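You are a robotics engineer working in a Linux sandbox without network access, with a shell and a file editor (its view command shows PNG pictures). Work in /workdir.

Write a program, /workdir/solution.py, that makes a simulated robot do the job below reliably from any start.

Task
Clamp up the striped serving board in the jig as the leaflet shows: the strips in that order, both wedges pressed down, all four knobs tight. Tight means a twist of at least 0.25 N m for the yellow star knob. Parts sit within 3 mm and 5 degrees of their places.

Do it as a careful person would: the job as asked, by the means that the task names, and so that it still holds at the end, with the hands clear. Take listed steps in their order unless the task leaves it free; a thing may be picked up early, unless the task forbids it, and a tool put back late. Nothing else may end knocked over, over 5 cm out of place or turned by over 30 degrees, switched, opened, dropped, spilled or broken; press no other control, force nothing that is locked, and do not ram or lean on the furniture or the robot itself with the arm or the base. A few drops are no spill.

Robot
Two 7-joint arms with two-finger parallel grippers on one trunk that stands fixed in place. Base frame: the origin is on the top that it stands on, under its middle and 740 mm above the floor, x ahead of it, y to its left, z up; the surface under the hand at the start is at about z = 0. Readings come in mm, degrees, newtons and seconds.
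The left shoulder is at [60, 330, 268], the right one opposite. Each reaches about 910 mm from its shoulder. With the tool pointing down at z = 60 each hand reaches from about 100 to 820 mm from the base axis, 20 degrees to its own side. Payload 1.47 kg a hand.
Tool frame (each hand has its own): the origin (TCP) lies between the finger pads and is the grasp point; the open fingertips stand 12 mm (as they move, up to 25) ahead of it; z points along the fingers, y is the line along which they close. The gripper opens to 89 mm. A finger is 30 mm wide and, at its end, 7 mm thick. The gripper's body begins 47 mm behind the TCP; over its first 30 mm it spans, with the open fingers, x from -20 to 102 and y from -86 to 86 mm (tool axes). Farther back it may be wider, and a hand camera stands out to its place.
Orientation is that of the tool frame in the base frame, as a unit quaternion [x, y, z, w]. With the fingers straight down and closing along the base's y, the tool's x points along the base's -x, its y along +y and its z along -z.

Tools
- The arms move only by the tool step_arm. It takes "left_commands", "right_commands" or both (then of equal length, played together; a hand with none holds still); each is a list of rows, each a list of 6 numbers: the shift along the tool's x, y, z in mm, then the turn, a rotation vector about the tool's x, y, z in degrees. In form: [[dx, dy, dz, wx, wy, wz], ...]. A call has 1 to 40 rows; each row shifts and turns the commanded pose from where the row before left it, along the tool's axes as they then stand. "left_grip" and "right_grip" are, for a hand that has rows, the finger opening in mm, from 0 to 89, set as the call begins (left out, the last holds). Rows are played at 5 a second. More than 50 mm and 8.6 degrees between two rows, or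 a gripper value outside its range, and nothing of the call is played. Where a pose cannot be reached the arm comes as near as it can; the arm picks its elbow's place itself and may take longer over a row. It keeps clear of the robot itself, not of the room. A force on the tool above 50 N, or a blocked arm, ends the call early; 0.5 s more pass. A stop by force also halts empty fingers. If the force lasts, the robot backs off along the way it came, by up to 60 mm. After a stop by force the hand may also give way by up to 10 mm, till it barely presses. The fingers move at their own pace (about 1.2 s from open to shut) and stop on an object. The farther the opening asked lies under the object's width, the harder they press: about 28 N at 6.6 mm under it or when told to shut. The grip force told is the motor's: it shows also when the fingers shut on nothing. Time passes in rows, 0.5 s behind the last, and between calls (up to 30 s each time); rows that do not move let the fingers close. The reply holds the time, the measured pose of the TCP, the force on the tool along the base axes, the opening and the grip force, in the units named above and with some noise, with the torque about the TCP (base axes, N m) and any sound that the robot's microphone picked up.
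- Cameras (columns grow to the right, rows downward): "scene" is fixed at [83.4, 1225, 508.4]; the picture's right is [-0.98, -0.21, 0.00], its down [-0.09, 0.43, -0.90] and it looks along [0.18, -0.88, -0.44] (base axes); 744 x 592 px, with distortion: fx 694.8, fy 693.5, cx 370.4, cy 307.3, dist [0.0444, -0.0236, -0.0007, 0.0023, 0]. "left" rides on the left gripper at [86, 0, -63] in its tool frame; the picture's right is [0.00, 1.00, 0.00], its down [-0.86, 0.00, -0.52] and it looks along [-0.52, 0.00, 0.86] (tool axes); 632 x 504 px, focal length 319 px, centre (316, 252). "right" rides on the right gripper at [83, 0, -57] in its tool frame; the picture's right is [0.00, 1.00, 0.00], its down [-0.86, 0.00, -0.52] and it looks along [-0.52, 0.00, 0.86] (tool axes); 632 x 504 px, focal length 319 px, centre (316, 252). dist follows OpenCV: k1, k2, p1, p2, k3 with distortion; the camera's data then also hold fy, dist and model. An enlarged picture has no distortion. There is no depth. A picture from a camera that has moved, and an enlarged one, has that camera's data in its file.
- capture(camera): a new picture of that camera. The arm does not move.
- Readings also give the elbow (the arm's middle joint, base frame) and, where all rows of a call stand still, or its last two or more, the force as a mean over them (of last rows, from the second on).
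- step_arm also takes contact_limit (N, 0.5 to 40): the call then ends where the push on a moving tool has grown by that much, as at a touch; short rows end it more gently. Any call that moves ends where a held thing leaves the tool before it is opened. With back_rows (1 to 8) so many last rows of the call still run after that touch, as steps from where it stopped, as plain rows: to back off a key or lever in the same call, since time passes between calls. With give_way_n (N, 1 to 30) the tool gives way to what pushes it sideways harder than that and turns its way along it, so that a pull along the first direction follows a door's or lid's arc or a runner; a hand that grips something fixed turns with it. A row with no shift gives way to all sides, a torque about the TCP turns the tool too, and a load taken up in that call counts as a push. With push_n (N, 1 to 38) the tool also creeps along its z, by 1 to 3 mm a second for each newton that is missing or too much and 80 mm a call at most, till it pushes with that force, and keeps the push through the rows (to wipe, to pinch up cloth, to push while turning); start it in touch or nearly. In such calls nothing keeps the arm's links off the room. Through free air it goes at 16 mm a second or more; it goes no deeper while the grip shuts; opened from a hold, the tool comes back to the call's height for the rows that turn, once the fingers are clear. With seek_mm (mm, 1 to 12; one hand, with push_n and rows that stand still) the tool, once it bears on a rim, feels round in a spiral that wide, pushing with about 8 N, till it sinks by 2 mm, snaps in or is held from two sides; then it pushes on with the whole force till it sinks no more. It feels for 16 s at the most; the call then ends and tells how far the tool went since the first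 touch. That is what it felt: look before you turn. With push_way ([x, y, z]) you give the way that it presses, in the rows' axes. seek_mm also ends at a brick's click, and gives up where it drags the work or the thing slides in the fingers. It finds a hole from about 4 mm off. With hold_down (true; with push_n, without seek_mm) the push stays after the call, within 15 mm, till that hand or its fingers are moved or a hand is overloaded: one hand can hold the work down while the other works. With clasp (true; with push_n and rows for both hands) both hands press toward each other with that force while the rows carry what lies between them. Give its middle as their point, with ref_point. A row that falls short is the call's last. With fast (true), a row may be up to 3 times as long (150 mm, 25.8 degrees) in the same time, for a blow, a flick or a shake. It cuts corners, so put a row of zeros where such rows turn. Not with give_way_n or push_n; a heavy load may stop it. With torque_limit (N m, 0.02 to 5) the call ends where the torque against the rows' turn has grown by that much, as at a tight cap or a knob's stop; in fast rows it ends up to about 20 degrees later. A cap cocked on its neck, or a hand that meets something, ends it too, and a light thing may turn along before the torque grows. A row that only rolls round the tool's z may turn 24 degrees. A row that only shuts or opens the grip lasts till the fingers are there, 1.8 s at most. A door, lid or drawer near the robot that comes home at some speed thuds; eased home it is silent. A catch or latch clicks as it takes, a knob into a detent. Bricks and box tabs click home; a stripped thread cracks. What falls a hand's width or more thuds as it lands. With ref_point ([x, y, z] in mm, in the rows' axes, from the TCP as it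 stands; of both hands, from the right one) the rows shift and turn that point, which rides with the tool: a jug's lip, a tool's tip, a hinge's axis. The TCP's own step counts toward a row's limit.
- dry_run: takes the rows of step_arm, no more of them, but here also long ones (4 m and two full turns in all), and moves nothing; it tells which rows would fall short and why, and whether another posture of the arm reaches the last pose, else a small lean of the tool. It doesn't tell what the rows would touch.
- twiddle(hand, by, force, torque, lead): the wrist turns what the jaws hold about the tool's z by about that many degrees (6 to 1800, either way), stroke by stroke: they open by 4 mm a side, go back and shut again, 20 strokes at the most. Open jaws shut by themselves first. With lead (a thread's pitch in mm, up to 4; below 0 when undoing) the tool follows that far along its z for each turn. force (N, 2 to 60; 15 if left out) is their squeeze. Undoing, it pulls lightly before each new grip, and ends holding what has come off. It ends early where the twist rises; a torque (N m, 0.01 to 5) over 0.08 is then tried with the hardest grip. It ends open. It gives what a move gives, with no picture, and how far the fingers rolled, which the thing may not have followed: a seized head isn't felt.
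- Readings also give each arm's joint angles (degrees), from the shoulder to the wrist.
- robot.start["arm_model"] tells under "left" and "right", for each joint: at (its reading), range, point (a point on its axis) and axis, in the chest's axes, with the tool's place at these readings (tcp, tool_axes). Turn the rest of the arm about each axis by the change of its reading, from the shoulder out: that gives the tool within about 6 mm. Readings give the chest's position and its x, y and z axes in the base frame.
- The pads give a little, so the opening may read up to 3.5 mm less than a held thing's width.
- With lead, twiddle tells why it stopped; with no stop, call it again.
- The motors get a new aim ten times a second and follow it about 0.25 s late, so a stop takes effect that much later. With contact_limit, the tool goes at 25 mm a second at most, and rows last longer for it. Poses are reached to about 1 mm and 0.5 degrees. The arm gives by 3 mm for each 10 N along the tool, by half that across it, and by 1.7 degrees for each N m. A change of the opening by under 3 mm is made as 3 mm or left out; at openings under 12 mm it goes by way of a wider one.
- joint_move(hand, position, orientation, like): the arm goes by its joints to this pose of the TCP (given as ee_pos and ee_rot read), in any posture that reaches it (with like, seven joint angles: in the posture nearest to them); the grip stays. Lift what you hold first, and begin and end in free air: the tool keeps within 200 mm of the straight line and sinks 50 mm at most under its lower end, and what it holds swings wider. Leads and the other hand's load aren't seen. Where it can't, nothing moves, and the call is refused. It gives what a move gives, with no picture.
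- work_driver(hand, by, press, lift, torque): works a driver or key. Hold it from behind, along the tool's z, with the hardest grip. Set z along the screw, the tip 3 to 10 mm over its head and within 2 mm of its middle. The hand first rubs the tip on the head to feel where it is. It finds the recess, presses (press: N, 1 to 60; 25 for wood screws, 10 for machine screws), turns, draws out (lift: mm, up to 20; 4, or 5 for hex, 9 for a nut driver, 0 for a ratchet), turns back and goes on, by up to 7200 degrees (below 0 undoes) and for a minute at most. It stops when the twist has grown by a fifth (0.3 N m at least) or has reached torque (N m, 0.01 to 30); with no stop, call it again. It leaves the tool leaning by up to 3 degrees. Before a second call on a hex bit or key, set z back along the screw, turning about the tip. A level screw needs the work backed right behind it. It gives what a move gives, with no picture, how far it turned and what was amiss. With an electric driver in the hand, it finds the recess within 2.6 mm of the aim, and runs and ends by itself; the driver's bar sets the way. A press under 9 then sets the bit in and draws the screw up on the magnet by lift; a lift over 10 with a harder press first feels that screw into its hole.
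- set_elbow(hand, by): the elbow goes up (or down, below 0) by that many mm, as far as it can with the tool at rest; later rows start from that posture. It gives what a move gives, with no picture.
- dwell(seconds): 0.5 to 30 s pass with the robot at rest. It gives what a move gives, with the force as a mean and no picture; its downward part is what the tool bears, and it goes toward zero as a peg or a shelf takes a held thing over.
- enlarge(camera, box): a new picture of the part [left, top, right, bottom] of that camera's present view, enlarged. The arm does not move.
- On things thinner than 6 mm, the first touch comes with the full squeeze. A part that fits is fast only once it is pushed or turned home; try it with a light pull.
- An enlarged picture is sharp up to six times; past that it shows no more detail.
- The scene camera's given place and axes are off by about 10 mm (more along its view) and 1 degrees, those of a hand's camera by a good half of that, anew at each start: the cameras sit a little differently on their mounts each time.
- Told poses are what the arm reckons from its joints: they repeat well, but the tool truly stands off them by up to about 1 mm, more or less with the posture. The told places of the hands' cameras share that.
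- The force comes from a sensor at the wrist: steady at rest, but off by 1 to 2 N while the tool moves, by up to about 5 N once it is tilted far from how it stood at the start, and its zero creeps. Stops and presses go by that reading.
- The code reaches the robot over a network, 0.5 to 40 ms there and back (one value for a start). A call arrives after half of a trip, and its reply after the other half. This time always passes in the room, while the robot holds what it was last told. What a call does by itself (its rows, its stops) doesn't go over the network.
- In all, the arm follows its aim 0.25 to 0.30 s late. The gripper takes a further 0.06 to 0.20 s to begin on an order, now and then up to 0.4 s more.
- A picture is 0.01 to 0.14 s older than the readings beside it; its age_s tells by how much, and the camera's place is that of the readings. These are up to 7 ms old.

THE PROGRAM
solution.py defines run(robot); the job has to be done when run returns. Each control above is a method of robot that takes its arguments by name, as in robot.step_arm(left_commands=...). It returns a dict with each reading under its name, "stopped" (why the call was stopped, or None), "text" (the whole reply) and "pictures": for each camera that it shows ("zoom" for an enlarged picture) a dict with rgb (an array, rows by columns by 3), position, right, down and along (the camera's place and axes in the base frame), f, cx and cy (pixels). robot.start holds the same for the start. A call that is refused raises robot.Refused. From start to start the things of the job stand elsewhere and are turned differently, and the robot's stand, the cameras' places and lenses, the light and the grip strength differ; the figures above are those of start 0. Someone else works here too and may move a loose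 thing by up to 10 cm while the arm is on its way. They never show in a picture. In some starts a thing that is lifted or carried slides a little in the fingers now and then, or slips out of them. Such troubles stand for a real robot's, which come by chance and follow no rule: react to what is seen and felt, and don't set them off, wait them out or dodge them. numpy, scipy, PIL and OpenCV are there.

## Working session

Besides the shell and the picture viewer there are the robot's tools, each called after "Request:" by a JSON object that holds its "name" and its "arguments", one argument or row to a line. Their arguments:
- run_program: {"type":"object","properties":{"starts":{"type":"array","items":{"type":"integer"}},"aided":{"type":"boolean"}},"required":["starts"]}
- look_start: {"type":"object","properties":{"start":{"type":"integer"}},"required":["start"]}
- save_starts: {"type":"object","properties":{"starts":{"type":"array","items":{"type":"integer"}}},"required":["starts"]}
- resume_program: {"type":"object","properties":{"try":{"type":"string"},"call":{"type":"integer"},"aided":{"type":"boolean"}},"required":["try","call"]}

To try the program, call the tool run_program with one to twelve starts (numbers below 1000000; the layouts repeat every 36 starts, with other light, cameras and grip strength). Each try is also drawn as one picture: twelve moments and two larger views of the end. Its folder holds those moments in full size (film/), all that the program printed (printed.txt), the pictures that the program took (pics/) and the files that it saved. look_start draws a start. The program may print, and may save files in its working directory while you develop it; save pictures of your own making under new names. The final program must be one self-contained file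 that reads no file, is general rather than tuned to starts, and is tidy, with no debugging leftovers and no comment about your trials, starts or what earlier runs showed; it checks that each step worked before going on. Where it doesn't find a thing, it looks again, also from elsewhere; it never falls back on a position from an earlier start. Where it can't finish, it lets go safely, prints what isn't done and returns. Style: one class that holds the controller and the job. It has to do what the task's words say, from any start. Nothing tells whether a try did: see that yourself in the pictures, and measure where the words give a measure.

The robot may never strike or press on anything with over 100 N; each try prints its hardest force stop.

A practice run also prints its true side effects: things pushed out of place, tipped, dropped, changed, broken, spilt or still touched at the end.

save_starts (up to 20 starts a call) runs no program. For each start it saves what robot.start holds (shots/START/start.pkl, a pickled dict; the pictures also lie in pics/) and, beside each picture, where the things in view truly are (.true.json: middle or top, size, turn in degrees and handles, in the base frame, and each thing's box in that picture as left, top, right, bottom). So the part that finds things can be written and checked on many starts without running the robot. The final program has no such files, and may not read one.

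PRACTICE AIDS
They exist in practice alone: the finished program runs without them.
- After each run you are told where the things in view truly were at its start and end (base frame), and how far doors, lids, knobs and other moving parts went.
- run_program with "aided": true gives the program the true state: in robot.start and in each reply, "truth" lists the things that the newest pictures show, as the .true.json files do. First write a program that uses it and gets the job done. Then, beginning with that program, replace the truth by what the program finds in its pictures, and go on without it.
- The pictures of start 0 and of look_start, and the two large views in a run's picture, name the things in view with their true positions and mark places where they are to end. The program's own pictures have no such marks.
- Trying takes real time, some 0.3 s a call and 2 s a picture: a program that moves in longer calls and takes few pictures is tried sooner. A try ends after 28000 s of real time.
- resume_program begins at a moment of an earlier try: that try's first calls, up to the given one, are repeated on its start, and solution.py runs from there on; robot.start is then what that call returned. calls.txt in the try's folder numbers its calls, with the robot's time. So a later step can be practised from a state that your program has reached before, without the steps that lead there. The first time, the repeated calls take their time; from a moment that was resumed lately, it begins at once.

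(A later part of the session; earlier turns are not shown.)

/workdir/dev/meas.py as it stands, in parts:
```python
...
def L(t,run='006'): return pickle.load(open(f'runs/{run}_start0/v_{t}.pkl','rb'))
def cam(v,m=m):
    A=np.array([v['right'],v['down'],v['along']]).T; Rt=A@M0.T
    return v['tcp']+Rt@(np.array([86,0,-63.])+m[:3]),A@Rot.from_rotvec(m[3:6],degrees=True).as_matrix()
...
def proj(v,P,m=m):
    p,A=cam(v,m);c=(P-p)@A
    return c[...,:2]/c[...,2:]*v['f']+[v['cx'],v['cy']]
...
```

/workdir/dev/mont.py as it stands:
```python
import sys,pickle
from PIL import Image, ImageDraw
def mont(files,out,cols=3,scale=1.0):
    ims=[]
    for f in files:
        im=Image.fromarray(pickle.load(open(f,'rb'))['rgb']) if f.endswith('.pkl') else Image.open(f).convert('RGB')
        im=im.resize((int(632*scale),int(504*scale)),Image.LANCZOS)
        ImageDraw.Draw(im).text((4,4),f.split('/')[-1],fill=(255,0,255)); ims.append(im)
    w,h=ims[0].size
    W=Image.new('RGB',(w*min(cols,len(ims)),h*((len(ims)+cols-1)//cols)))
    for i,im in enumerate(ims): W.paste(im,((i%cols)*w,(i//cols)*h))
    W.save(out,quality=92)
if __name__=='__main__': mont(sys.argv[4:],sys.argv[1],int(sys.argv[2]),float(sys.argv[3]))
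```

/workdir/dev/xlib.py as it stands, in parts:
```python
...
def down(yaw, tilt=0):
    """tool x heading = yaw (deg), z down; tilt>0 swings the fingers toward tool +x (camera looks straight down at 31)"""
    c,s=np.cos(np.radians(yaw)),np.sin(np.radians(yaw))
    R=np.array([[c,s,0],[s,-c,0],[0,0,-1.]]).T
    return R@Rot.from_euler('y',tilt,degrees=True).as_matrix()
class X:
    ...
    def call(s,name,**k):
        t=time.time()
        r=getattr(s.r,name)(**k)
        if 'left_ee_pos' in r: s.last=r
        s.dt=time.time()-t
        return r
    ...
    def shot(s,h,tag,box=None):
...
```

View /workdir/pics/m.jpg

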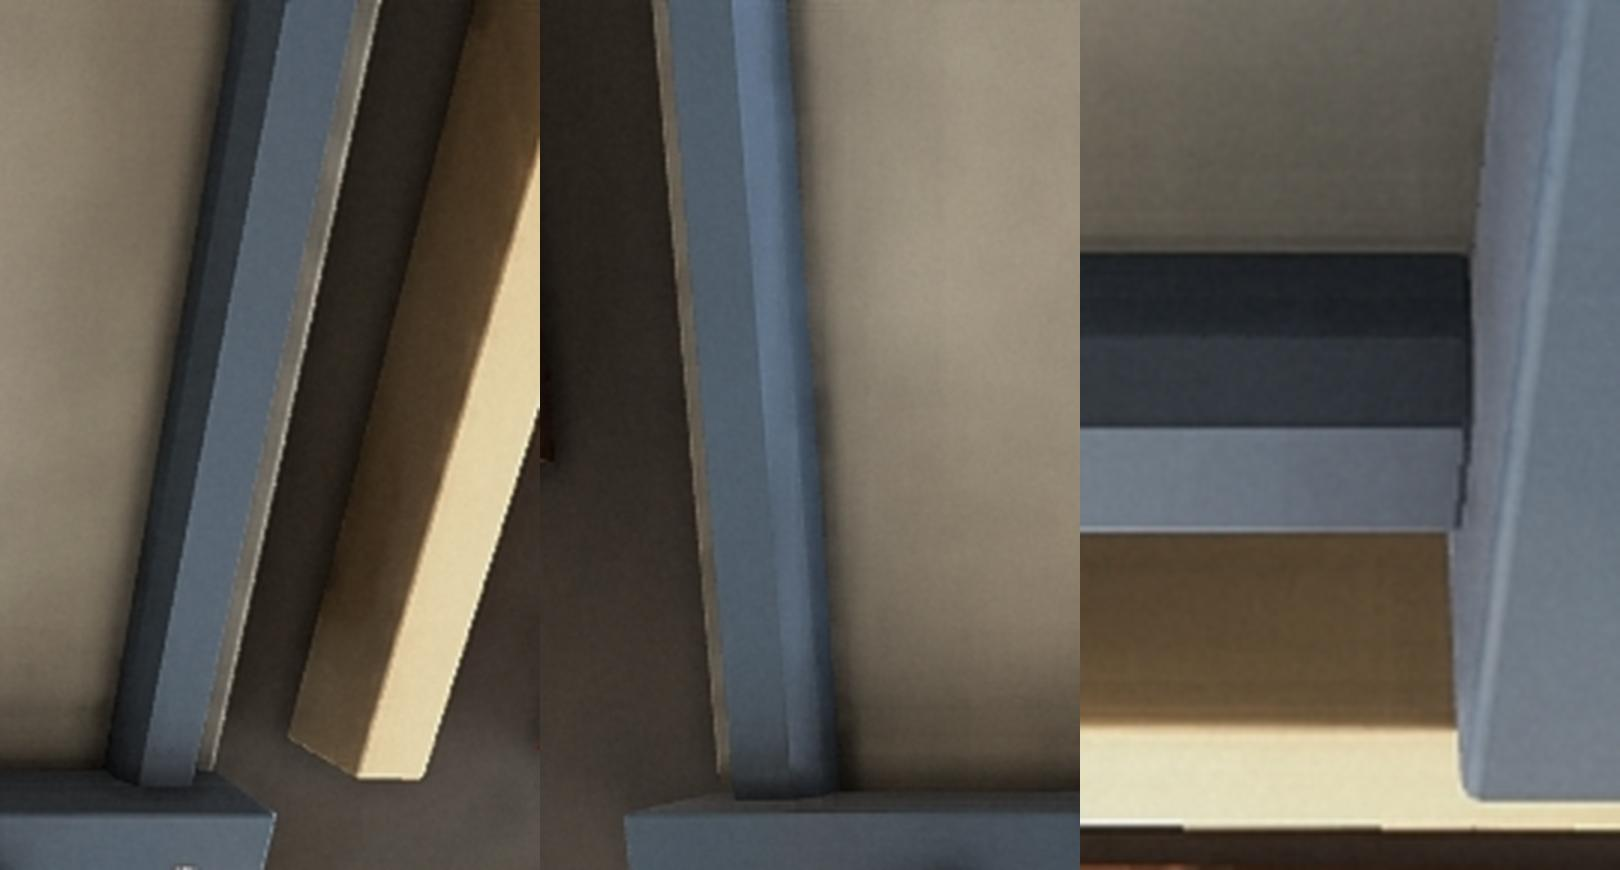

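```bash
cd /workdir
cat > dev/kin.py <<'E'
def rotations(axis, angles):
    """Rotation matrices about one unit axis for an array of angles in radians."""
    k = np.cross(np.eye(3), axis)
    s, c = np.sin(angles)[:, None, None], np.cos(angles)[:, None, None]
    return np.eye(3) + s * k + (1 - c) * (k @ k)


def forward(arm, q):
    """Tool poses, joint points and joint axes for postures q (n x 7, degrees)."""
    turn = np.radians(np.atleast_2d(q) - arm.at)
    rot, shift = np.tile(np.eye(3), (len(turn), 1, 1)), np.zeros((len(turn), 3))
    points, axes = [], []
    for j in range(7):
        points.append(rot @ arm.point[j] + shift)
        axes.append(rot @ arm.axis[j])
        rot = rot @ rotations(arm.axis[j], turn[:, j])
        shift = points[-1] - rot @ arm.point[j]
    return pose(rot, shift) @ arm.tool, np.stack(points, 1), np.stack(axes, 1)
E
python3 - <<'E'
import pickle,numpy as np
from types import SimpleNamespace as NS
def pose(R,p):
    R=np.asarray(R);T=np.zeros(R.shape[:-2]+(4,4));T[...,:3,:3]=R;T[...,:3,3]=p;T[...,3,3]=1;return T
exec(open('dev/kin.py').read())
np.set_printoptions(suppress=True,precision=2,linewidth=150)
for s in (0,1):
  d=pickle.load(open(f'shots/{s}/start.pkl','rb'))
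  for h in('left','right'):
    m=d['arm_model'][h];c=np.array(d['chest position'])
    a=NS(at=np.array(m['at']),point=np.array(m['point'])+c,axis=np.array(m['axis']),tool=pose(np.array(m['tool_axes']).T,m['tcp']+c))
    T,P,A=forward(a,np.zeros(7));print(h,T[0,:3],'\n',np.c_[P[0],A[0]])
    T,P,A=forward(a,[0,0,0,90,0,90,0]);print(T[0,:3])
    if s==0 and h=='left':
        for q,p in(([-47.4, -4.1, 61.9, 153.2, 7.4, 29.1, 7.8],[400.7, 248.8, 52.7]),([158.2, -95.0, -75.4, 148.8, -80.2, 102.2, 127.5],[165.8, 21.6, 91.7])):print(forward(a,q)[0][0,:3,3]-p)
E
cat dev/xlib.py - > solution.py <<'E'
def run(robot):
    x=X(robot)
    def jm(h,p,R,like=None):
        try:
            r=x.call('joint_move',hand=h,position=list(map(float,p)),orientation=Rot.from_matrix(R).as_quat().tolist(),**({} if like is None else dict(like=like)))
            q,Q=x.pose(h)
            print('jm',h,p,'err',np.round(q-p,1),np.round(Rot.from_matrix(Q@R.T).as_rotvec(degrees=True),2),r['time_s'],r[h+'_joint angles'],'dt %.1f'%x.dt,r['text'].split('\n')[-1])
        except robot.Refused as e: print('refused',e)
    def dry(h,p,R):
        rows=x.rows(h,np.array(p,float),R,2000,180)
        r=robot.dry_run(**{h+'_commands':rows}); print('dry',h,p,r)
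    jm('left',[400,400,300],down(0),[-12,-20,0,120,0,70,-12])
    jm('right',[400,-200,300],down(0),[20,-20,0,120,0,70,20])
    for i in range(3):
        r=x.call('dwell',seconds=.5);print(r['right_ee_pos'],r['right_ee_rot'])
    for rows in([[1,0,0,0,0,0]],[[1,0,0,0,0,0]],[[0,.5,0,0,0,0]],[[0,0,.5,0,0,0]],[[0,0,0,0,0,.3]],[[0,0,30,0,0,0]],[[0,0,-30,0,0,0]],[[0,0,0,0,0,0]]):
        r=x.call('step_arm',right_commands=rows);print(rows,r['right_ee_pos'],r['right_ee_rot'],r['time_s'])
    for h,p,R in(('right',[53,-248,35],down(90)),('right',[53,-248,35],down(0)),('right',[104,0,30],down(0)),('right',[60,0,30],down(0)),('right',[25,-125,30],down(0)),('right',[800,100,30],down(0)),('right',[400,380,300],down(0)),('right',[169,349,35],down(0)),('left',[169,349,35],down(0)),('left',[169,349,35],down(0,-25)),('left',[53,-248,35],down(90)),('left',[53,-248,35],down(45))):dry(h,p,R)
    jm('left',[400,150,300],down(90),[30,0,0,120,0,70,120])
    x.call('step_arm',left_commands=[[0]*6],left_grip=30)
    # side views of the left hand
    jm('right',[450,-90,330],down(90,85),[20,0,0,120,60,70,20])
    x.shot('right','s1')
    jm('left',[400,150,300],down(0),[30,0,0,120,0,70,30])
    x.shot('right','s2')
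    x.call('step_arm',left_commands=[[0]*6],left_grip=89)
    x.shot('right','s3')
    jm('left',[400,400,300],down(0),[-12,-20,0,120,0,70,-12])
    jm('right',[350,-100,250],down(0,-15),[20,-20,0,120,0,70,20])
    x.shot('right','p1')
    jm('right',[200,-200,250],down(-50,-15),[20,-20,0,120,0,70,60])
    x.shot('right','p2')
    x.shot('scene','sc')
E
```

```text
left [[  -1.      0.      0.    -40.99]
 [  -0.     -1.      0.    330.17]
 [   0.      0.      1.   1150.35]] 
 [[  59.9   330.1   268.      0.      0.     -1.  ]
 [  59.9   330.1   268.     -0.      1.      0.  ]
 [  59.95  330.08  561.02    0.     -0.     -1.  ]
 [ 112.42  330.04  561.04   -0.      1.     -0.  ]
 [  34.94  330.13  903.54    0.     -0.     -1.  ]
 [  34.94  330.13  903.54   -0.      1.     -0.  ]
 [ -41.01  330.12 1000.55   -0.     -0.     -1.  ]]
[[  1.     0.    -0.   530.87]
 [  0.    -1.     0.   330.2 ]
 [ -0.    -0.    -1.   391.72]]
[-0.19  0.65 -0.21]
[-0.65  0.25 -0.17]
right [[  -1.      0.      0.    -41.1 ]
 [  -0.     -1.      0.   -329.91]
 [   0.      0.      1.   1150.35]] 
 [[  59.9  -329.9   268.      0.      0.      1.  ]
 [  59.9  -329.9   268.     -0.      1.      0.  ]
 [  59.89 -329.86  561.07   -0.      0.      1.  ]
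 [ 112.35 -329.91  561.01   -0.      1.      0.  ]
 [  34.79 -329.89  903.56   -0.     -0.      1.  ]
 [  34.79 -329.89  903.56   -0.      1.     -0.  ]
 [ -41.12 -329.9  1000.55    0.      0.      1.  ]]
[[   1.     -0.     -0.    530.81]
 [  -0.     -1.     -0.   -329.88]
 [  -0.      0.     -1.    391.77]]
left [[  -1.      0.     -0.    -41.35]
 [  -0.     -1.     -0.    329.89]
 [  -0.     -0.      1.   1150.59]] 
 [[  59.9   329.9   268.2     0.      0.     -1.  ]
 [  59.9   329.9   268.2    -0.      1.      0.  ]
 [  59.91  329.9   561.18    0.      0.     -1.  ]
 [ 112.36  329.91  561.21   -0.      1.      0.  ]
 [  34.77  329.88  903.77    0.      0.     -1.  ]
 [  34.77  329.88  903.77   -0.      1.      0.  ]
 [ -41.26  329.88 1000.78    0.      0.     -1.  ]]
[[  1.     0.     0.   531.  ]
 [  0.    -1.    -0.   329.99]
 [  0.     0.    -1.   391.97]]
right [[  -1.     -0.     -0.    -41.05]
 [   0.     -1.      0.   -329.99]
 [  -0.      0.      1.   1150.64]] 
 [[  59.9  -330.1   268.2     0.      0.      1.  ]
 [  59.9  -330.1   268.2     0.      1.      0.  ]
 [  59.89 -330.06  561.19    0.     -0.      1.  ]
 [ 112.41 -330.05  561.28   -0.      1.     -0.  ]
 [  34.88 -329.99  903.83   -0.      0.      1.  ]
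 [  34.88 -329.99  903.83    0.      1.     -0.  ]
 [ -41.08 -330.03 1000.83   -0.      0.      1.  ]]
[[   1.      0.      0.    530.9 ]
 [   0.     -1.     -0.   -330.03]
 [   0.      0.     -1.    391.99]]
```

Request:
{"name": "run_program", "arguments": {
  "starts": [0]
}}

```text
start 0: the program ran to its end; ended at 37 s after 39 calls; force stops 0; side effects: none; picture: runs/007_start0/film.png
truly, at the start (base frame, mm): clamping jig middle [387.0, 200.0, 40.0], turned -90.0 degrees; cherry strip middle [368.0, 503.0, 13.0], turned 4.0 degrees; narrow maple strip middle [416.0, 10.0, 13.0], turned -1.0 degrees; walnut strip middle [483.0, 406.0, 13.0], turned 0.0 degrees; wide maple strip middle [432.0, 579.0, 13.0], turned -9.0 degrees; walnut strip middle [274.0, 700.0, 13.0], turned -20.0 degrees; narrow maple strip middle [357.0, 449.0, 13.0], turned 0.0 degrees; cherry strip middle [412.0, -58.0, 13.0], turned -2.0 degrees; pressure bar middle [389.0, -115.0, 22.0], turned 5.0 degrees; wedge middle [163.0, 21.0, 7.0], turned 20.0 degrees; oak clamping bar middle [347.0, -175.0, 9.0], turned 89.0 degrees; wedge middle [104.0, -1.0, 7.0], turned -24.0 degrees; oak clamping bar middle [449.0, -289.0, 9.0], turned -112.0 degrees; yellow star knob middle [140.0, 117.0, 11.0], turned 166.0 degrees; yellow star knob middle [212.0, 339.0, 11.0], turned -106.0 degrees; yellow star knob middle [215.0, -39.0, 11.0], turned 39.0 degrees
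truly, at the end (base frame, mm): clamping jig middle [387.0, 200.0, 40.0], turned -90.0 degrees; cherry strip middle [368.0, 503.0, 13.0], turned 4.0 degrees; narrow maple strip middle [416.0, 10.0, 13.0], turned -1.0 degrees; walnut strip middle [483.0, 406.0, 13.0], turned 0.0 degrees; wide maple strip middle [432.0, 579.0, 13.0], turned -9.0 degrees; walnut strip middle [274.0, 700.0, 13.0], turned -20.0 degrees; narrow maple strip middle [357.0, 449.0, 13.0], turned 0.0 degrees; cherry strip middle [412.0, -58.0, 13.0], turned -2.0 degrees; pressure bar middle [389.0, -115.0, 22.0], turned 5.0 degrees; wedge middle [163.0, 21.0, 7.0], turned 20.0 degrees; oak clamping bar middle [347.0, -175.0, 9.0], turned 89.0 degrees; wedge middle [104.0, -1.0, 7.0], turned -24.0 degrees; oak clamping bar middle [449.0, -289.0, 9.0], turned -112.0 degrees; yellow star knob middle [140.0, 117.0, 11.0], turned 166.0 degrees; yellow star knob middle [212.0, 339.0, 11.0], turned -106.0 degrees; yellow star knob middle [87.0, 217.0, 11.0], turned -177.0 degrees
 'every row is in reach': '', 'pictures': {}}
dry left [53, -248, 35] {'stopped': None, 'text': 'left hand would fall short: row 1 (row 1: the arm would meet the other arm; short by 82.0 mm and 10.0 degrees; no clear posture reaches the last pose from here)', 'left hand would fall short': 'row 1 (row 1: the arm would meet the other arm; short by 82.0 mm and 10.0 degrees; no clear posture reaches the last pose from here)', 'pictures': {}}
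dry left [53, -248, 35] {'stopped': None, 'text': "left hand would fall short: row 1 (row 1: the arm would meet the robot's body; short by 98.0 mm and 6.0 degrees; no clear posture reaches the last pose from here)", 'left hand would fall short': "row 1 (row 1: the arm would meet the robot's body; short by 98.0 mm and 6.0 degrees; no clear posture reaches the last pose from here)", 'pictures': {}}
jm left [400, 150, 300] err [-0.2 -0.2 -0.2] [ 0.16 -0.   -0.32] 19.9 [25.9, -18.3, 1.8, 123.6, 0.5, 74.6, 117.2] dt 1.5 chest axes: [[1.0, 0.0, 0.0], [0.0, 1.0, 0.0], [0.0, 0.0, 1.0]]
jm right [450, -90, 330] err [-0.1 -0.3  0.5] [-0.16  0.01  0.23] 25.8 [-84.9, 66.3, 103.9, 142.1, 32.3, 32.5, -101.5] dt 1.8 chest axes: [[1.0, -0.0001, 0.0], [0.0001, 1.0, 0.0], [0.0, 0.0, 1.0]]
  shot s1 mount [ 82.3  -0.1 -58. ] [-0.5165  0.001   0.8563] [ 5.e-04  1.e+00 -9.e-04] dt 1.1
jm left [400, 150, 300] err [-0.2 -0.3 -0.3] [ 0.   -0.11 -0.23] 28.3 [28.7, -18.3, -0.6, 123.7, -0.3, 74.5, 27.9] dt 1.1 chest axes: [[1.0, 0.0, 0.0], [0.0, 1.0, 0.0], [0.0, 0.0, 1.0]]
  shot s2 mount [ 82.5  -0.3 -57.8] [-5.182e-01  1.000e-04  8.552e-01] [ 1.e-04  1.e+00 -1.e-04] dt 0.5
  shot s3 mount [ 82.5  -0.3 -57.8] [-5.182e-01  1.000e-04  8.552e-01] [ 1.e-04  1.e+00 -1.e-04] dt 0.5
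jm left [400, 400, 300] err [-0.1  0.3  0.4] [ 0.11 -0.11  0.23] 31.5 [-6.3, -25.9, -4.3, 129.8, -2.0, 75.9, -9.6] dt 0.8 chest axes: [[1.0, 0.0001, 0.0], [-0.0001, 1.0, 0.0], [0.0, 0.0, 1.0]]
jm right [350, -100, 250] err [ 0.  -0.1  0.5] [ 0.11 -0.18 -0.01] 35.1 [27.2, -10.0, 5.7, 122.5, 9.1, 80.1, 30.1] dt 2.1 chest axes: [[1.0, 0.0, 0.0], [0.0, 1.0, 0.0], [0.0, 0.0, 1.0]]
  shot p1 mount [ 82.5   0.3 -57.2] [-5.166e-01  3.000e-04  8.562e-01] [-8.e-04  1.e+00 -8.e-04] dt 0.7
jm right [200, -200, 250] err [0.1 0.  0.3] [-0.16  0.05 -0.22] 37.0 [24.4, -59.8, 0.1, 157.1, 14.5, 87.0, 73.3] dt 0.9 chest axes: [[1.0, -0.0001, 0.0], [0.0001, 1.0, 0.0], [0.0, 0.0, 1.0]]
  shot p2 mount [ 83.1   0.5 -57.4] [-5.171e-01 -8.000e-04  8.559e-01] [6.0000e-04 1.0001e+00 1.3000e-03] dt 0.7
```

```bash
cd /workdir; head -27 runs/007_start0/printed.txt | cut -c1-290; cd runs/007_start0; python3 ../../dev/mont.py ../../pics/m.jpg 3 1 v_s1.pkl v_s2.pkl v_s3.pkl v_p1.pkl v_p2.pkl v_sc.pkl
```

```text
jm left [400, 400, 300] err [ 0.   0.3 -0.4] [ 0.11 -0.11 -0.11] 3.8 [-7.3, -25.9, -3.5, 129.9, -1.6, 75.9, -10.2] dt 1.8 chest axes: [[1.0, 0.0, 0.0], [0.0, 1.0, 0.0], [0.0, 0.0, 1.0]]
jm right [400, -200, 300] err [ 0.4  0.3 -0.5] [-0.23  0.    0.  ] 7.6 [18.8, -22.2, 1.9, 127.0, 0.6, 75.3, 20.4] dt 1.7 chest axes: [[1.0, 0.0, 0.0], [0.0, 1.0, 0.0], [0.0, 0.0, 1.0]]
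[400.4, -199.6, 299.6] [1.0, 0.0, 0.0, 0.002]
[400.4, -199.6, 299.6] [1.0, 0.0, 0.0, 0.002]
[400.4, -199.6, 299.6] [1.0, 0.0, 0.0, 0.002]
[[1, 0, 0, 0, 0, 0]] [400.4, -199.6, 299.6] [1.0, 0.0, 0.0, 0.002] 11.3
[[1, 0, 0, 0, 0, 0]] [401.8, -200.3, 299.9] [1.0, 0.0, 0.0, 0.002] 12.1
[[0, 0.5, 0, 0, 0, 0]] [401.7, -200.2, 299.9] [1.0, 0.0, 0.0, 0.002] 12.8
[[0, 0, 0.5, 0, 0, 0]] [401.7, -200.2, 299.8] [1.0, 0.0, 0.0, 0.002] 13.6
[[0, 0, 0, 0, 0, 0.3]] [401.7, -200.2, 299.8] [1.0, -0.003, 0.0, 0.002] 14.3
[[0, 0, 30, 0, 0, 0]] [402.3, -200.1, 269.8] [1.0, -0.004, -0.001, 0.002] 15.1
[[0, 0, -30, 0, 0, 0]] [401.4, -200.2, 299.7] [1.0, -0.004, 0.001, 0.001] 15.9
[[0, 0, 0, 0, 0, 0]] [401.4, -200.2, 299.4] [1.0, -0.004, 0.0, 0.002] 16.6
dry right [53, -248, 35] {'stopped': None, 'text': 'right hand would fall short: row 1 (row 1: joint 2, 4 at its end (1 is at the shoulder); short by 125.0 mm and 26.0 degrees; no clear posture reaches the last pose from here)', 'right hand would fall short': 'row 1 (row 1: joint 2, 4 at i
dry right [53, -248, 35] {'stopped': None, 'text': 'right hand would fall short: row 1 (row 1: joint 2, 4 at its end (1 is at the shoulder); short by 124.0 mm and 0.0 degrees; no clear posture reaches the last pose from here)', 'right hand would fall short': 'row 1 (row 1: joint 2, 4 at it
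dry right [104, 0, 30] {'stopped': None, 'text': 'every row is in reach', 'every row is in reach': '', 'pictures': {}}
dry right [60, 0, 30] {'stopped': None, 'text': "right hand would fall short: row 1 (row 1: the arm would meet the robot's body; short by 13.0 mm and 0.0 degrees; no clear posture reaches the last pose from here; it does with the tool turned by [-11.0, 11.0, 0.0] degrees about the base axe
dry right [25, -125, 30] {'stopped': None, 'text': 'every row is in reach', 'every row is in reach': '', 'pictures': {}}
dry right [800, 100, 30] {'stopped': None, 'text': 'right hand would fall short: row 1 (row 1: the arm is stretched; short by 157.0 mm and 0.0 degrees; no clear posture reaches the last pose from here)', 'right hand would fall short': 'row 1 (row 1: the arm is stretched; short by 157.0 mm 
dry right [400, 380, 300] {'stopped': None, 'text': 'right hand would fall short: row 1 (row 1: the arm is stretched; short by 141.0 mm and 0.0 degrees; no clear posture reaches the last pose from here)', 'right hand would fall short': 'row 1 (row 1: the arm is stretched; short by 141.0 mm
dry right [169, 349, 35] {'stopped': None, 'text': "right hand would fall short: row 1 (row 1: the arm would meet the robot's body; short by 52.0 mm and 0.0 degrees; no clear posture reaches the last pose from here; it does with the tool turned by [21.0, 21.0, 0.0] degrees about the base a
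dry left [169, 349, 35] {'stopped': None, 'text': 'left hand would fall short: row 1 (row 1: joint 2, 4 at its end (1 is at the shoulder); short by 63.0 mm and 0.0 degrees; no clear posture reaches the last pose from here; it does with the tool turned by [0.0, 15.0, 0.0] degrees about the 
dry left [169, 349, 35] {'stopped': None, 'text': 'every row is in reach', 'every row is in reach': '', 'pictures': {}}
dry left [53, -248, 35] {'stopped': None, 'text': 'left hand would fall short: row 1 (row 1: the arm would meet the other arm; short by 82.0 mm and 10.0 degrees; no clear posture reaches the last pose from here)', 'left hand would fall short': 'row 1 (row 1: the arm would meet the other ar
dry left [53, -248, 35] {'stopped': None, 'text': "left hand would fall short: row 1 (row 1: the arm would meet the robot's body; short by 98.0 mm and 6.0 degrees; no clear posture reaches the last pose from here)", 'left hand would fall short': "row 1 (row 1: the arm would meet the robot'
jm left [400, 150, 300] err [-0.2 -0.2 -0.2] [ 0.16 -0.   -0.32] 19.9 [25.9, -18.3, 1.8, 123.6, 0.5, 74.6, 117.2] dt 1.5 chest axes: [[1.0, 0.0, 0.0], [0.0, 1.0, 0.0], [0.0, 0.0, 1.0]]
jm right [450, -90, 330] err [-0.1 -0.3  0.5] [-0.16  0.01  0.23] 25.8 [-84.9, 66.3, 103.9, 142.1, 32.3, 32.5, -101.5] dt 1.8 chest axes: [[1.0, -0.0001, 0.0], [0.0001, 1.0, 0.0], [0.0, 0.0, 1.0]]
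```

View /workdir/pics/m.jpg

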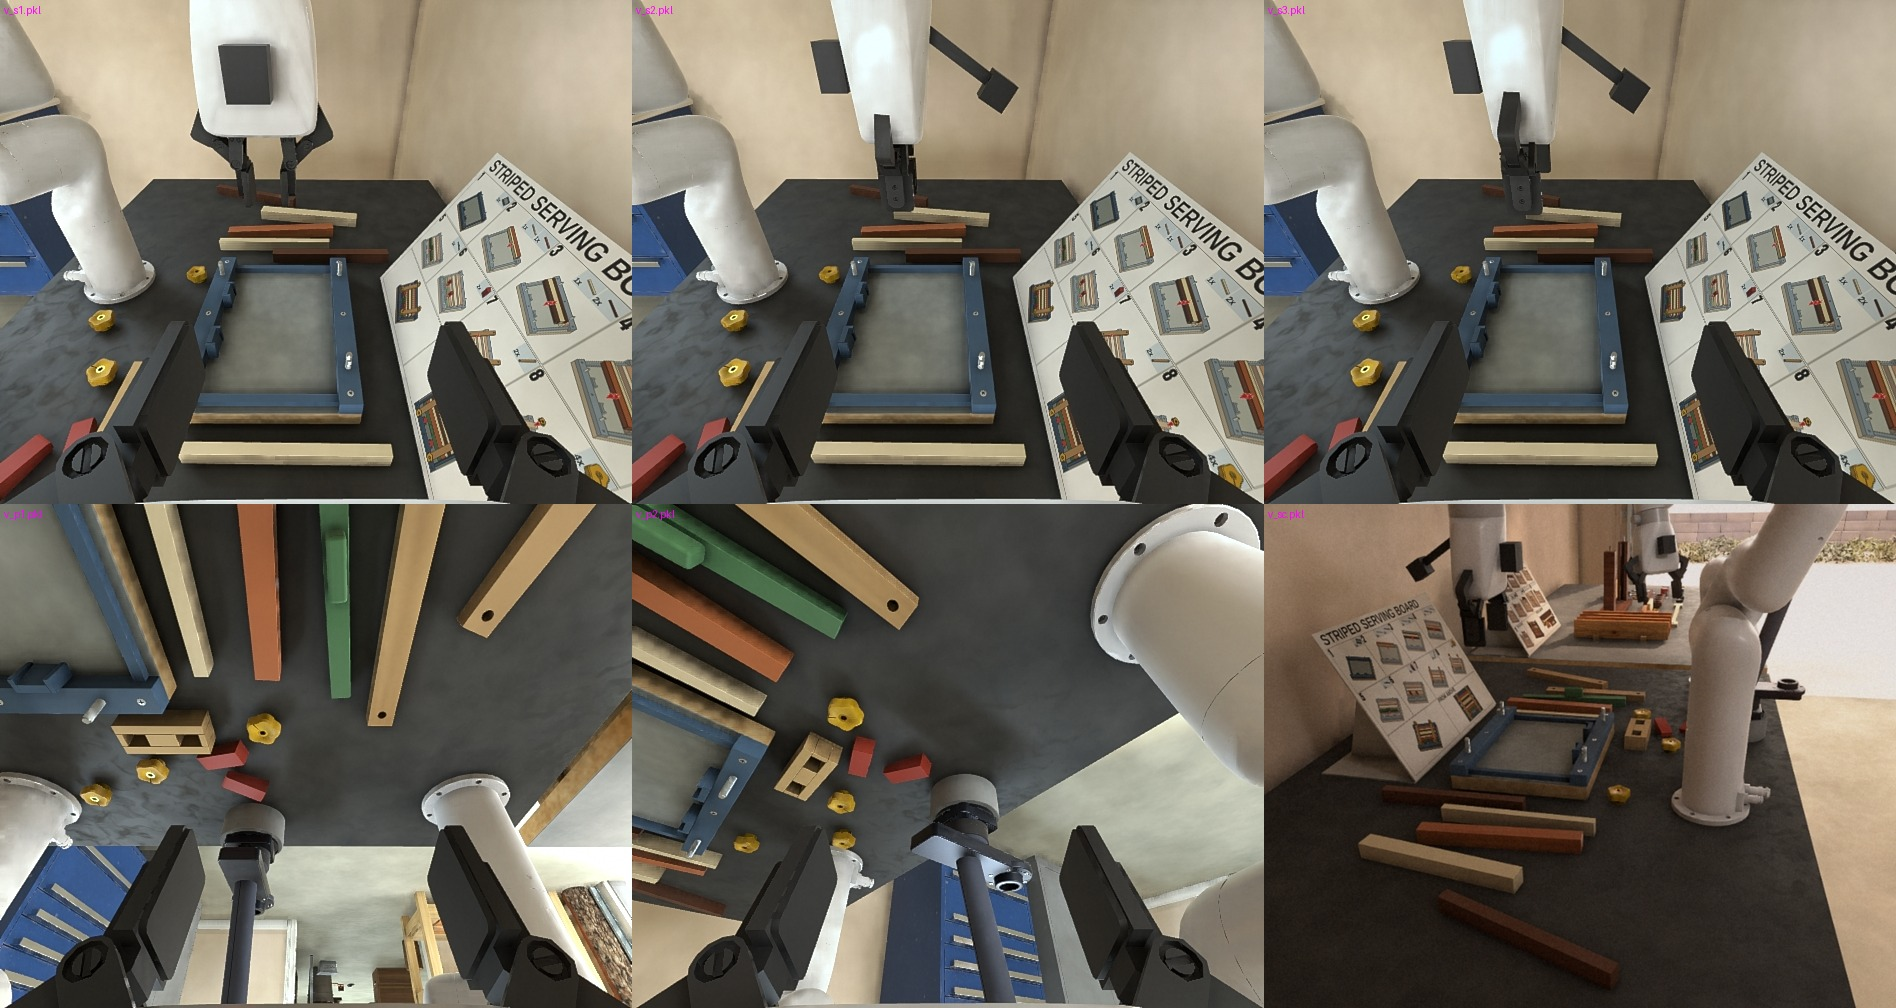

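```bash
cd /workdir; cat > dev/meas2.py <<'E'
import sys; sys.path.insert(0,'dev')
from meas import *
from PIL import Image
def ortho(v,m,fn,xs,ys,sc):
    X,Y=np.meshgrid(np.arange(xs[0],xs[1],1/sc),np.arange(ys[0],ys[1],1/sc))
    uv=proj(v,fn(X,Y),m)-.5
    im=cv2.remap(v['rgb'],uv[...,0].astype('f'),uv[...,1].astype('f'),cv2.INTER_CUBIC)
    im=(255*(im/255.)**.55).astype(np.uint8).copy()
    st=10 if sc>4 else 20
    for x in range(xs[0],xs[1],st): cv2.line(im,(int((x-xs[0])*sc),0),(int((x-xs[0])*sc),2000),(0,200,255),1);cv2.putText(im,str(x),(int((x-xs[0])*sc)+2,12),0,.35,(255,0,0))
    for y in range(ys[0],ys[1],st): cv2.line(im,(0,int((y-ys[0])*sc)),(2000,int((y-ys[0])*sc)),(0,200,255),1);cv2.putText(im,str(y),(2,int((y-ys[0])*sc)+12),0,.35,(255,0,0))
    return im
v=L('a')
a=ortho(v,m,lambda X,Y:v['tcp']+np.stack([X*0+15,X,Y],-1)@v['R'].T,(30,100),(-70,30),7)
z=np.zeros(6)
b=ortho(L('s1','007'),z,lambda X,Y:np.stack([400+X,X*0+150,300-Y],-1),(-100,100),(-180,40),3)
c=ortho(L('s2','007'),z,lambda X,Y:np.stack([400+X,X*0+150,300-Y],-1),(-100,140),(-180,40),3)
W=Image.new('RGB',(490+600+720,700));W.paste(Image.fromarray(a),(0,0));W.paste(Image.fromarray(b),(490,0));W.paste(Image.fromarray(c),(1090,0));W.save('pics/m.jpg',quality=90)
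def tri(obs):
    A=np.zeros((3,3));B=np.zeros(3)
    for v,uv in obs:
        p,Ax=cam(v,z);d=Ax@np.array([(uv[0]-v['cx'])/v['f'],(uv[1]-v['cy'])/v['f'],1]);d/=np.linalg.norm(d);P=np.eye(3)-np.outer(d,d);A+=P;B+=P@p
    return np.linalg.solve(A,B)
p1,p2=L('p1','007'),L('p2','007')
print('bracket front corners',tri([(p1,(219,853-504)),(p2,(912-632,840-504))]),tri([(p1,(273,853-504)),(p2,(935-632,822-504))]))
print('pole foot',tri([(p1,(244,884-504)),(p2,(971-632,855-504))]))
for uv in((225,825),(284,825),(255,803)):
    p,Ax=cam(p1,z);d=Ax@np.array([(uv[0]-316)/319.2,(uv[1]-504-252)/319.2,1]);print(p-d*p[2]/d[2])
for uv in((244,884),(240,1000)):
    p,Ax=cam(p1,z);d=Ax@np.array([(uv[0]-316)/319.2,(uv[1]-504-252)/319.2,1]);print('pole',p-d*p[1]/d[1])
for uv in((971,855),(1003,1000)):
    p,Ax=cam(p2,z);d=Ax@np.array([(uv[0]-632-316)/319.2,(uv[1]-504-252)/319.2,1]);print('pole',p-d*p[1]/d[1])
s1=L('s1','007')
for uv in((381,277),(155,180),(432,180)):
    p,Ax=cam(s1,z);d=Ax@np.array([(uv[0]-316)/319.2,(uv[1]-252)/319.2,1]);print('table/leaf',p-d*p[2]/d[2])
p,Ax=cam(s1,z);d=Ax@np.array([(497-316)/319.2,(153-252)/319.2,1]);print(p-d*(p[2]-265)/d[2],p-d*(p[1]-410)/d[1])
for uv in((50,846),(400,846)):
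    p,Ax=cam(p1,z);d=Ax@np.array([(uv[0]-316)/319.2,(uv[1]-504-252)/319.2,1]);print('back edge',p-d*p[2]/d[2])
E
python3 dev/meas2.py
```

```text
bracket front corners [71.09 23.43 93.46] [ 90.48 -47.36 106.55]
pole foot [-7.41  2.45 98.64]
[-16.3   53.27   0.  ]
[-16.22 -45.82   0.  ]
[46.36 -5.78  0.  ]
pole [  8.63   0.   109.49]
pole [-74.22   0.   228.22]
pole [-5.25  0.   95.53]
pole [-39.37   0.   242.38]
table/leaf [579.9  344.88   0.  ]
table/leaf [-72.07 820.53  -0.  ]
table/leaf [821.62 824.12   0.  ]
[709.35 310.46 265.  ] [765.98 410.   230.76]
back edge [-88.18 390.58   0.  ]
back edge [ -87.5  -253.89    0.  ]
```

View /workdir/pics/m.jpg

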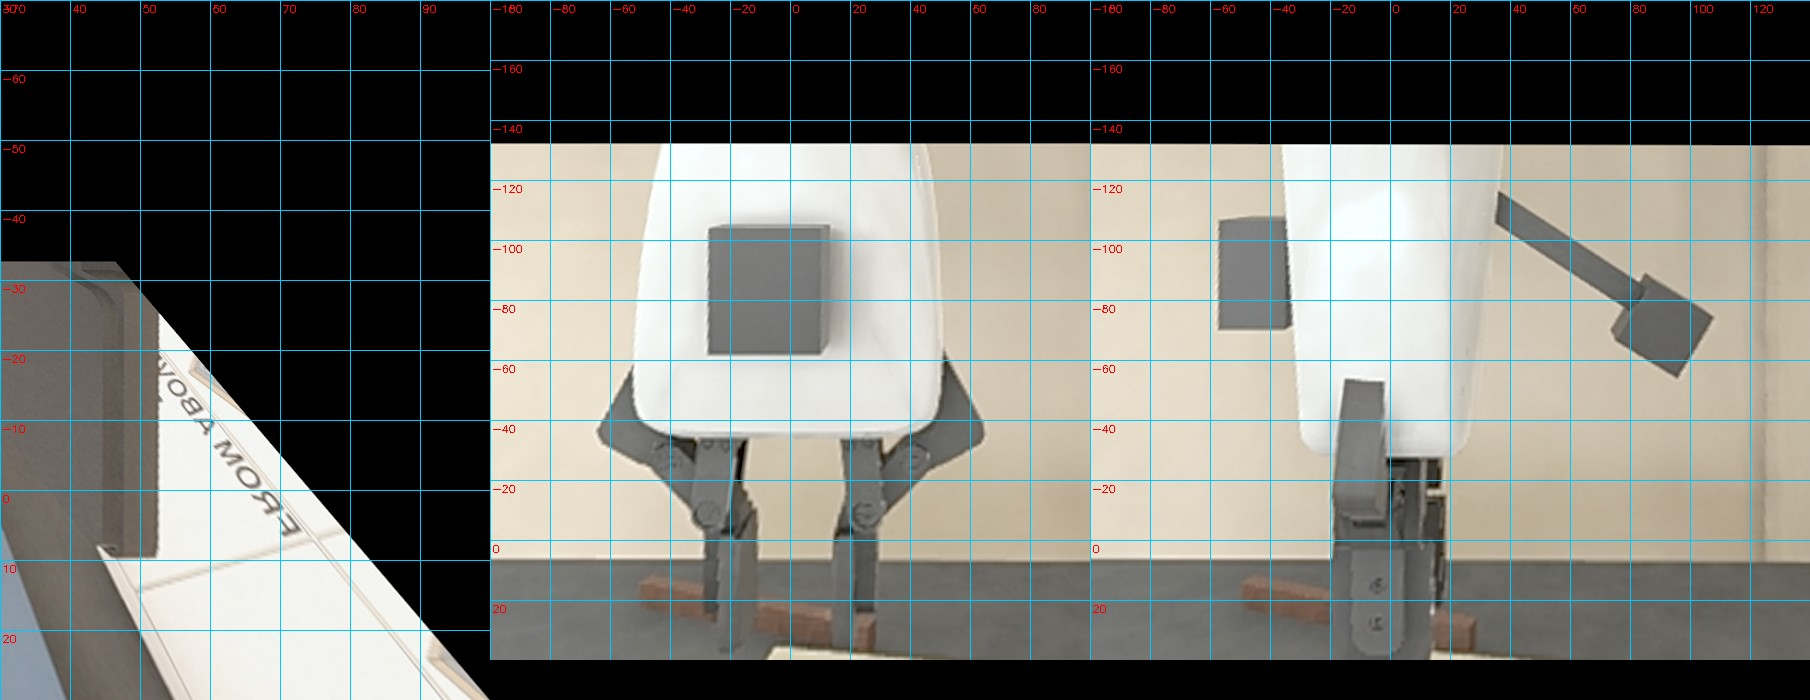

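```bash
cd /workdir
python3 - <<'E'
import pickle,numpy as np
for s,pts in((13,[(15,330),(60,305),(130,275),(138,285),(735,400)]),(18,[(10,375),(50,350),(25,325)]),(11,[(35,400),(20,300)])):
    p=pickle.load(open(f'shots/{s}/start.pkl','rb'))['pictures']['scene']
    for u,v in pts:
        d=p['along']+p['right']*(u-p['cx'])/p['f']+p['down']*(v-p['cy'])/p['fy']
        print(s,u,v,np.round(p['position']+d*(-740-p['position'][2])/d[2]),np.round(p['position']+d*(0-p['position'][2])/d[2]))
E
mkdir -p src; cat > src/a_geometry.py <<'E'
"""Clamp up a striped serving board in its jig with two arms and their hand cameras.

Lengths are in mm, angles in degrees; a pose is a 4 x 4 matrix.
"""
from itertools import product
from types import SimpleNamespace as Record

import cv2
import numpy as np
from scipy.optimize import least_squares
from scipy.spatial import ConvexHull
from scipy.spatial.transform import Rotation

HANDS = ("left", "right")
inv = np.linalg.inv
norm = np.linalg.norm


# ---------------------------------------------------------------- poses and boxes

def pose(rot, pos):
    rot = np.asarray(rot, float)
    out = np.zeros(rot.shape[:-2] + (4, 4))
    out[..., :3, :3], out[..., :3, 3], out[..., 3, 3] = rot, pos, 1
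    return out


def shift(x=0.0, y=0.0, z=0.0):
    return pose(np.eye(3), (x, y, z))


def turn(x=0.0, y=0.0, z=0.0):
    return pose(Rotation.from_rotvec((x, y, z), degrees=True).as_matrix(), 0)


def twist(six):
    """The pose for a shift and a rotation vector."""
    return shift(*six[:3]) @ turn(*six[3:])


def untwist(frame):
    return np.r_[frame[:3, 3], Rotation.from_matrix(frame[:3, :3]).as_rotvec(degrees=True)]


def moved(frame, points):
    return np.asarray(points, float) @ frame[:3, :3].T + frame[:3, 3]


def heading(frame):
    return np.degrees(np.arctan2(frame[1, 0], frame[0, 0]))


def downward(yaw=0.0, tilt=0.0):
    """Fingers down, the camera's side toward yaw; a tilt swings the fingers to that side."""
    return turn(z=yaw) @ turn(x=180) @ turn(y=tilt)


def block(x, y, z):
    """A box from its three ranges: the pose of its middle and its half sizes."""
    ranges = np.array([x, y, z], float)
    return shift(*ranges.mean(1)), np.ptp(ranges, axis=1) / 2


def post(x, y, radius, z):
    """An upright cylinder as four boxes that make an octagon."""
    middle, half = block((-radius, radius), (-0.42 * radius, 0.42 * radius), z)
    return [(shift(x, y) @ turn(z=a) @ middle, half) for a in (0, 45, 90, 135)]


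def carried(frame, boxes):
    return [(frame @ middle, half) for middle, half in boxes]


def corners(box):
    return moved(box[0], np.array(list(product((-1, 1), repeat=3))) * box[1])


def clearance(frames, body, obstacles):
    """For each frame, how far the body's boxes stay from the obstacles (separating axes)."""
    frames = np.reshape(frames, (-1, 4, 4))
    least = np.full(len(frames), 60.0)
    if not (body and obstacles):
        return least
    here, a = frames[:, None] @ np.array([b[0] for b in body]), np.array([b[1] for b in body])
    there, b = inv(np.array([o[0] for o in obstacles])), np.array([o[1] for o in obstacles])
    offset = np.einsum("oij,nbj->nboi", there[:, :3], here[..., 3])
    near = norm(np.maximum(abs(offset) - b, 0), axis=-1) - norm(a, axis=1)[:, None] < 60
    n, i, k = np.nonzero(near)
    rot, offset = there[k, :3, :3] @ here[n, i, :3, :3], offset[n, i, k]
    own, other = rot.transpose(0, 2, 1), np.broadcast_to(np.eye(3), rot.shape)
    crossed = np.cross(own[:, :, None], other[:, None]).reshape(-1, 9, 3)
    axes = np.concatenate([own, other, crossed], 1)
    gap = (abs(axes @ offset[..., None]) - abs(axes @ rot) @ a[i, :, None]
           - abs(axes) @ b[k, :, None])[..., 0]
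    length = norm(axes, axis=2)
    gap = np.where(length > 0.05, gap / np.maximum(length, 0.05), -np.inf)
    np.minimum.at(least, n, gap.max(1, initial=-np.inf))
    return least


E
cat > src/b_robot.py <<'E'
# ---------------------------------------------------------------- the robot

def fingertip(opening):
    """How far the fingertips stand ahead of the TCP; the fingers swing on 55 mm links."""
    return np.sqrt(55 ** 2 - (opening / 2 - 9) ** 2) - 30


def finger_boxes(opening):
    tip, pad = fingertip(opening), opening / 2
    return [block((-15, 15), (side * pad, side * (pad + thick)), (tip - far, tip - near))
            for side in (-1, 1) for thick, near, far in ((8, 0, 40), (22, 40, 60))]


def hand_boxes(opening):
    knuckle = 54 + 0.36 * opening
    return finger_boxes(opening) + [
        block((-15, 15), (-knuckle, knuckle), (-72, -35)),
        block((-35, 35), (-53, 53), (-150, -47)),
        block((-60, 75), (-20, 20), (-135, -80)),
        block((66, 108), (-20, 20), (-95, -50)),
        block((-42, 42), (-42, 42), (-290, -150))]


def stand_boxes(shoulders):
    """The two arms' columns and the mast between them."""
    boxes = post(0, 0, 47, (0, 50)) + [block((-120, 50), (-26, 26), (50, 118))]
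    boxes += carried(shift(z=100) @ turn(y=-18), [block((-22, 22), (-22, 22), (0, 900))])
    for x, y, z in shoulders:
        boxes += post(x, y, 64, (0, 12)) + post(x, y, 48, (12, z + 50))
    return boxes


def forward(arm, joints):
    """Tool poses, joint points and joint axes for many postures."""
    angles = np.radians(np.atleast_2d(joints) - arm.at)
    rot, pos = np.tile(np.eye(3), (len(angles), 1, 1)), np.zeros((len(angles), 3))
    points, axes = [], []
    for point, axis, angle in zip(arm.point, arm.axis, angles.T[:, :, None, None]):
        points.append(rot @ point + pos)
        axes.append(rot @ axis)
        skew = np.cross(np.eye(3), axis)
        rot = rot @ (np.eye(3) + np.sin(angle) * skew + (1 - np.cos(angle)) * skew @ skew)
        pos = points[-1] - rot @ point
    return pose(rot, pos) @ arm.tool, np.stack(points, 1), np.stack(axes, 1)


def natural_posture(arm, goals):
    """A first guess with the elbow up, the arm facing the wrist and the hand turned as asked."""
    wrist = goals[:, :3, 3] - 247 * goals[:, :3, 2] - arm.point[0]
    joints = np.tile([0.0, -10, 0, 120, 0, 60, 0], (len(goals), 1))
    joints[:, 0] = np.degrees(np.arctan2(wrist[:, 1], wrist[:, 0])) * arm.axis[0, 2]
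    tool, _, axes = forward(arm, joints)
    rest = tool[:, :3, :3].transpose(0, 2, 1) @ goals[:, :3, :3]
    roll = np.arctan2(rest[:, 1, 0] - rest[:, 0, 1], rest[:, 0, 0] + rest[:, 1, 1])
    joints[:, 6] = np.degrees(roll) * np.sign((axes[:, 6] * tool[:, :3, 2]).sum(1))
    return joints


def inverse(arm, goals, seeds=None):
    """Postures for many tool poses, and what each costs (infinite if out of reach)."""
    goals = np.reshape(goals, (-1, 4, 4))
    joints = natural_posture(arm, goals) if seeds is None else np.zeros((len(goals), 7)) + seeds
    low, high = arm.range[:, 0] + 4, arm.range[:, 1] - 4
    for step in range(45):
        joints = np.clip(joints, low, high)
        tool, points, axes = forward(arm, joints)
        swing = Rotation.from_matrix(goals[:, :3, :3] @ tool[:, :3, :3].transpose(0, 2, 1))
        miss = np.c_[goals[:, :3, 3] - tool[:, :3, 3], 200 * swing.as_rotvec()]
        jac = np.concatenate([np.cross(axes, tool[:, None, :3, 3] - points), 200 * axes], 2)
        cramped = np.maximum(joints - high + 25, 0) + np.minimum(joints - low - 25, 0)
        wish = -np.radians(0.4 * cramped + joints * [0, 0, 0.25, 0, 0.05, 0, 0]) * (step < 36)
        rest = miss - np.einsum("njk,nj->nk", jac, wish)
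        pull = np.linalg.solve(jac.transpose(0, 2, 1) @ jac + 40 * np.eye(6), rest[..., None])
        change = np.degrees(wish + (jac @ pull)[..., 0])
        joints = joints + change / np.maximum(abs(change).max(1, keepdims=True) / 20, 1)
    stretch = norm(points[:, 4] - points[:, 0], axis=1)
    cost = (((cramped / 25) ** 2).sum(1) + (joints[:, 2] / 90) ** 2 + (joints[:, 4] / 150) ** 2
            + np.maximum(1 - abs(joints[:, 5]) / 20, 0) + np.maximum(stretch - 600, 0) / 30)
    good = (norm(miss, axis=1) < 1) & (stretch < 642) & (points[:, 3, 2] > 200)
    return np.clip(joints, low, high), np.where(good, cost, np.inf)


E
cat src/a_geometry.py src/b_robot.py - > solution.py <<'E'
import pickle
def run(robot):
    S=robot.start; last=[S]
    arms={}
    for h in HANDS:
        m=S['arm_model'][h];c=pose(np.array(S['chest axes']).T,S['chest position'])
        arms[h]=Record(at=np.array(m['at']),range=np.array(m['range']),point=moved(c,m['point']),axis=np.array(m['axis'])@c[:3,:3].T,tool=c@pose(np.array(m['tool_axes']).T,m['tcp']))
    def tool(h): return pose(Rotation.from_quat(last[0][h+'_ee_rot']).as_matrix(),last[0][h+'_ee_pos'])
    M=pose(np.array([[0,1,0],[-.856,0,-.517],[-.517,0,.856]]).T,(86,0,-63))
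    views=[]
    def jm(h,T):
        q,c=inverse(arms[h],T)
        if not np.isfinite(c[0]): print('noik',h,T[:3,3]);return False
        try:
            last[0]=robot.joint_move(hand=h,position=T[:3,3].tolist(),orientation=Rotation.from_matrix(T[:3,:3]).as_quat().tolist(),like=q[0].tolist())
            print(h,np.round(T[:3,3]),np.round(q[0]),last[0][h+'_joint angles'],c.round(2),last[0]['stopped']);return True
        except robot.Refused as e: print('refused',h,np.round(T[:3,3]),e);return False
    def look(h,tag,tgt,yaw,tilt,dist):
        T=downward(yaw,tilt); T[:3,3]=np.array(tgt)-(T@M@shift(z=dist))[:3,3]
        if not jm(h,T): return
        r=robot.capture(camera=h); p=r['pictures'][h]
        views.append(dict(tag=tag,hand=h,tool=tool(h),pic=p,opening=last[0][h+'_opening'],truth=r.get('truth')))
    jig=[t for t in S['truth'] if t['name']=='clamping jig'][0]['centre']; jig[2]=40
    park={h:shift(293,s*563,400)@downward(s*45) for h,s in zip(HANDS,(1,-1))}
    jm('right',park['right'])
    for h,s in zip(HANDS,(1,-1)):
        look(h,'s',(330,s*500,0),0,25,480)
        look(h,'s',(330,s*150,0),0,25,480)
        az=np.degrees(np.arctan2(jig[1]-s*330,jig[0]-60))
        for dy,ti,d in((0,31,330),(90,25,330),(-90,25,330),(s*140,0,330)):
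            look(h,'j',jig,az+dy,ti,d)
        look(h,'n',(130,s*120,0),-s*40,20,300)
        jm(h,park[h])
    pickle.dump(views,open('views.pkl','wb'))
E
python3 -c "
import solution"
```

```text
13 15 330 [ 110. 2330. -740.] [-434.  571.   -0.]
13 60 305 [ 432. 2509. -740.] [-249.  674.   -0.]
13 130 275 [ 961. 2695. -740.] [ 56. 781.   0.]
13 138 285 [ 912. 2501. -740.] [ 28. 669.   0.]
13 735 400 [2155. -598. -740.] [  745. -1118.     0.]
18 10 375 [ 364. 1880. -740.] [-199.  292.    0.]
18 50 350 [ 579. 1994. -740.] [-99. 345.   0.]
18 25 325 [ 626. 2333. -740.] [-78. 503.   0.]
11 35 400 [ 125. 1810. -740.] [-178.   55.    0.]
11 20 300 [ 357. 3188. -740.] [-79. 644.   0.]
```

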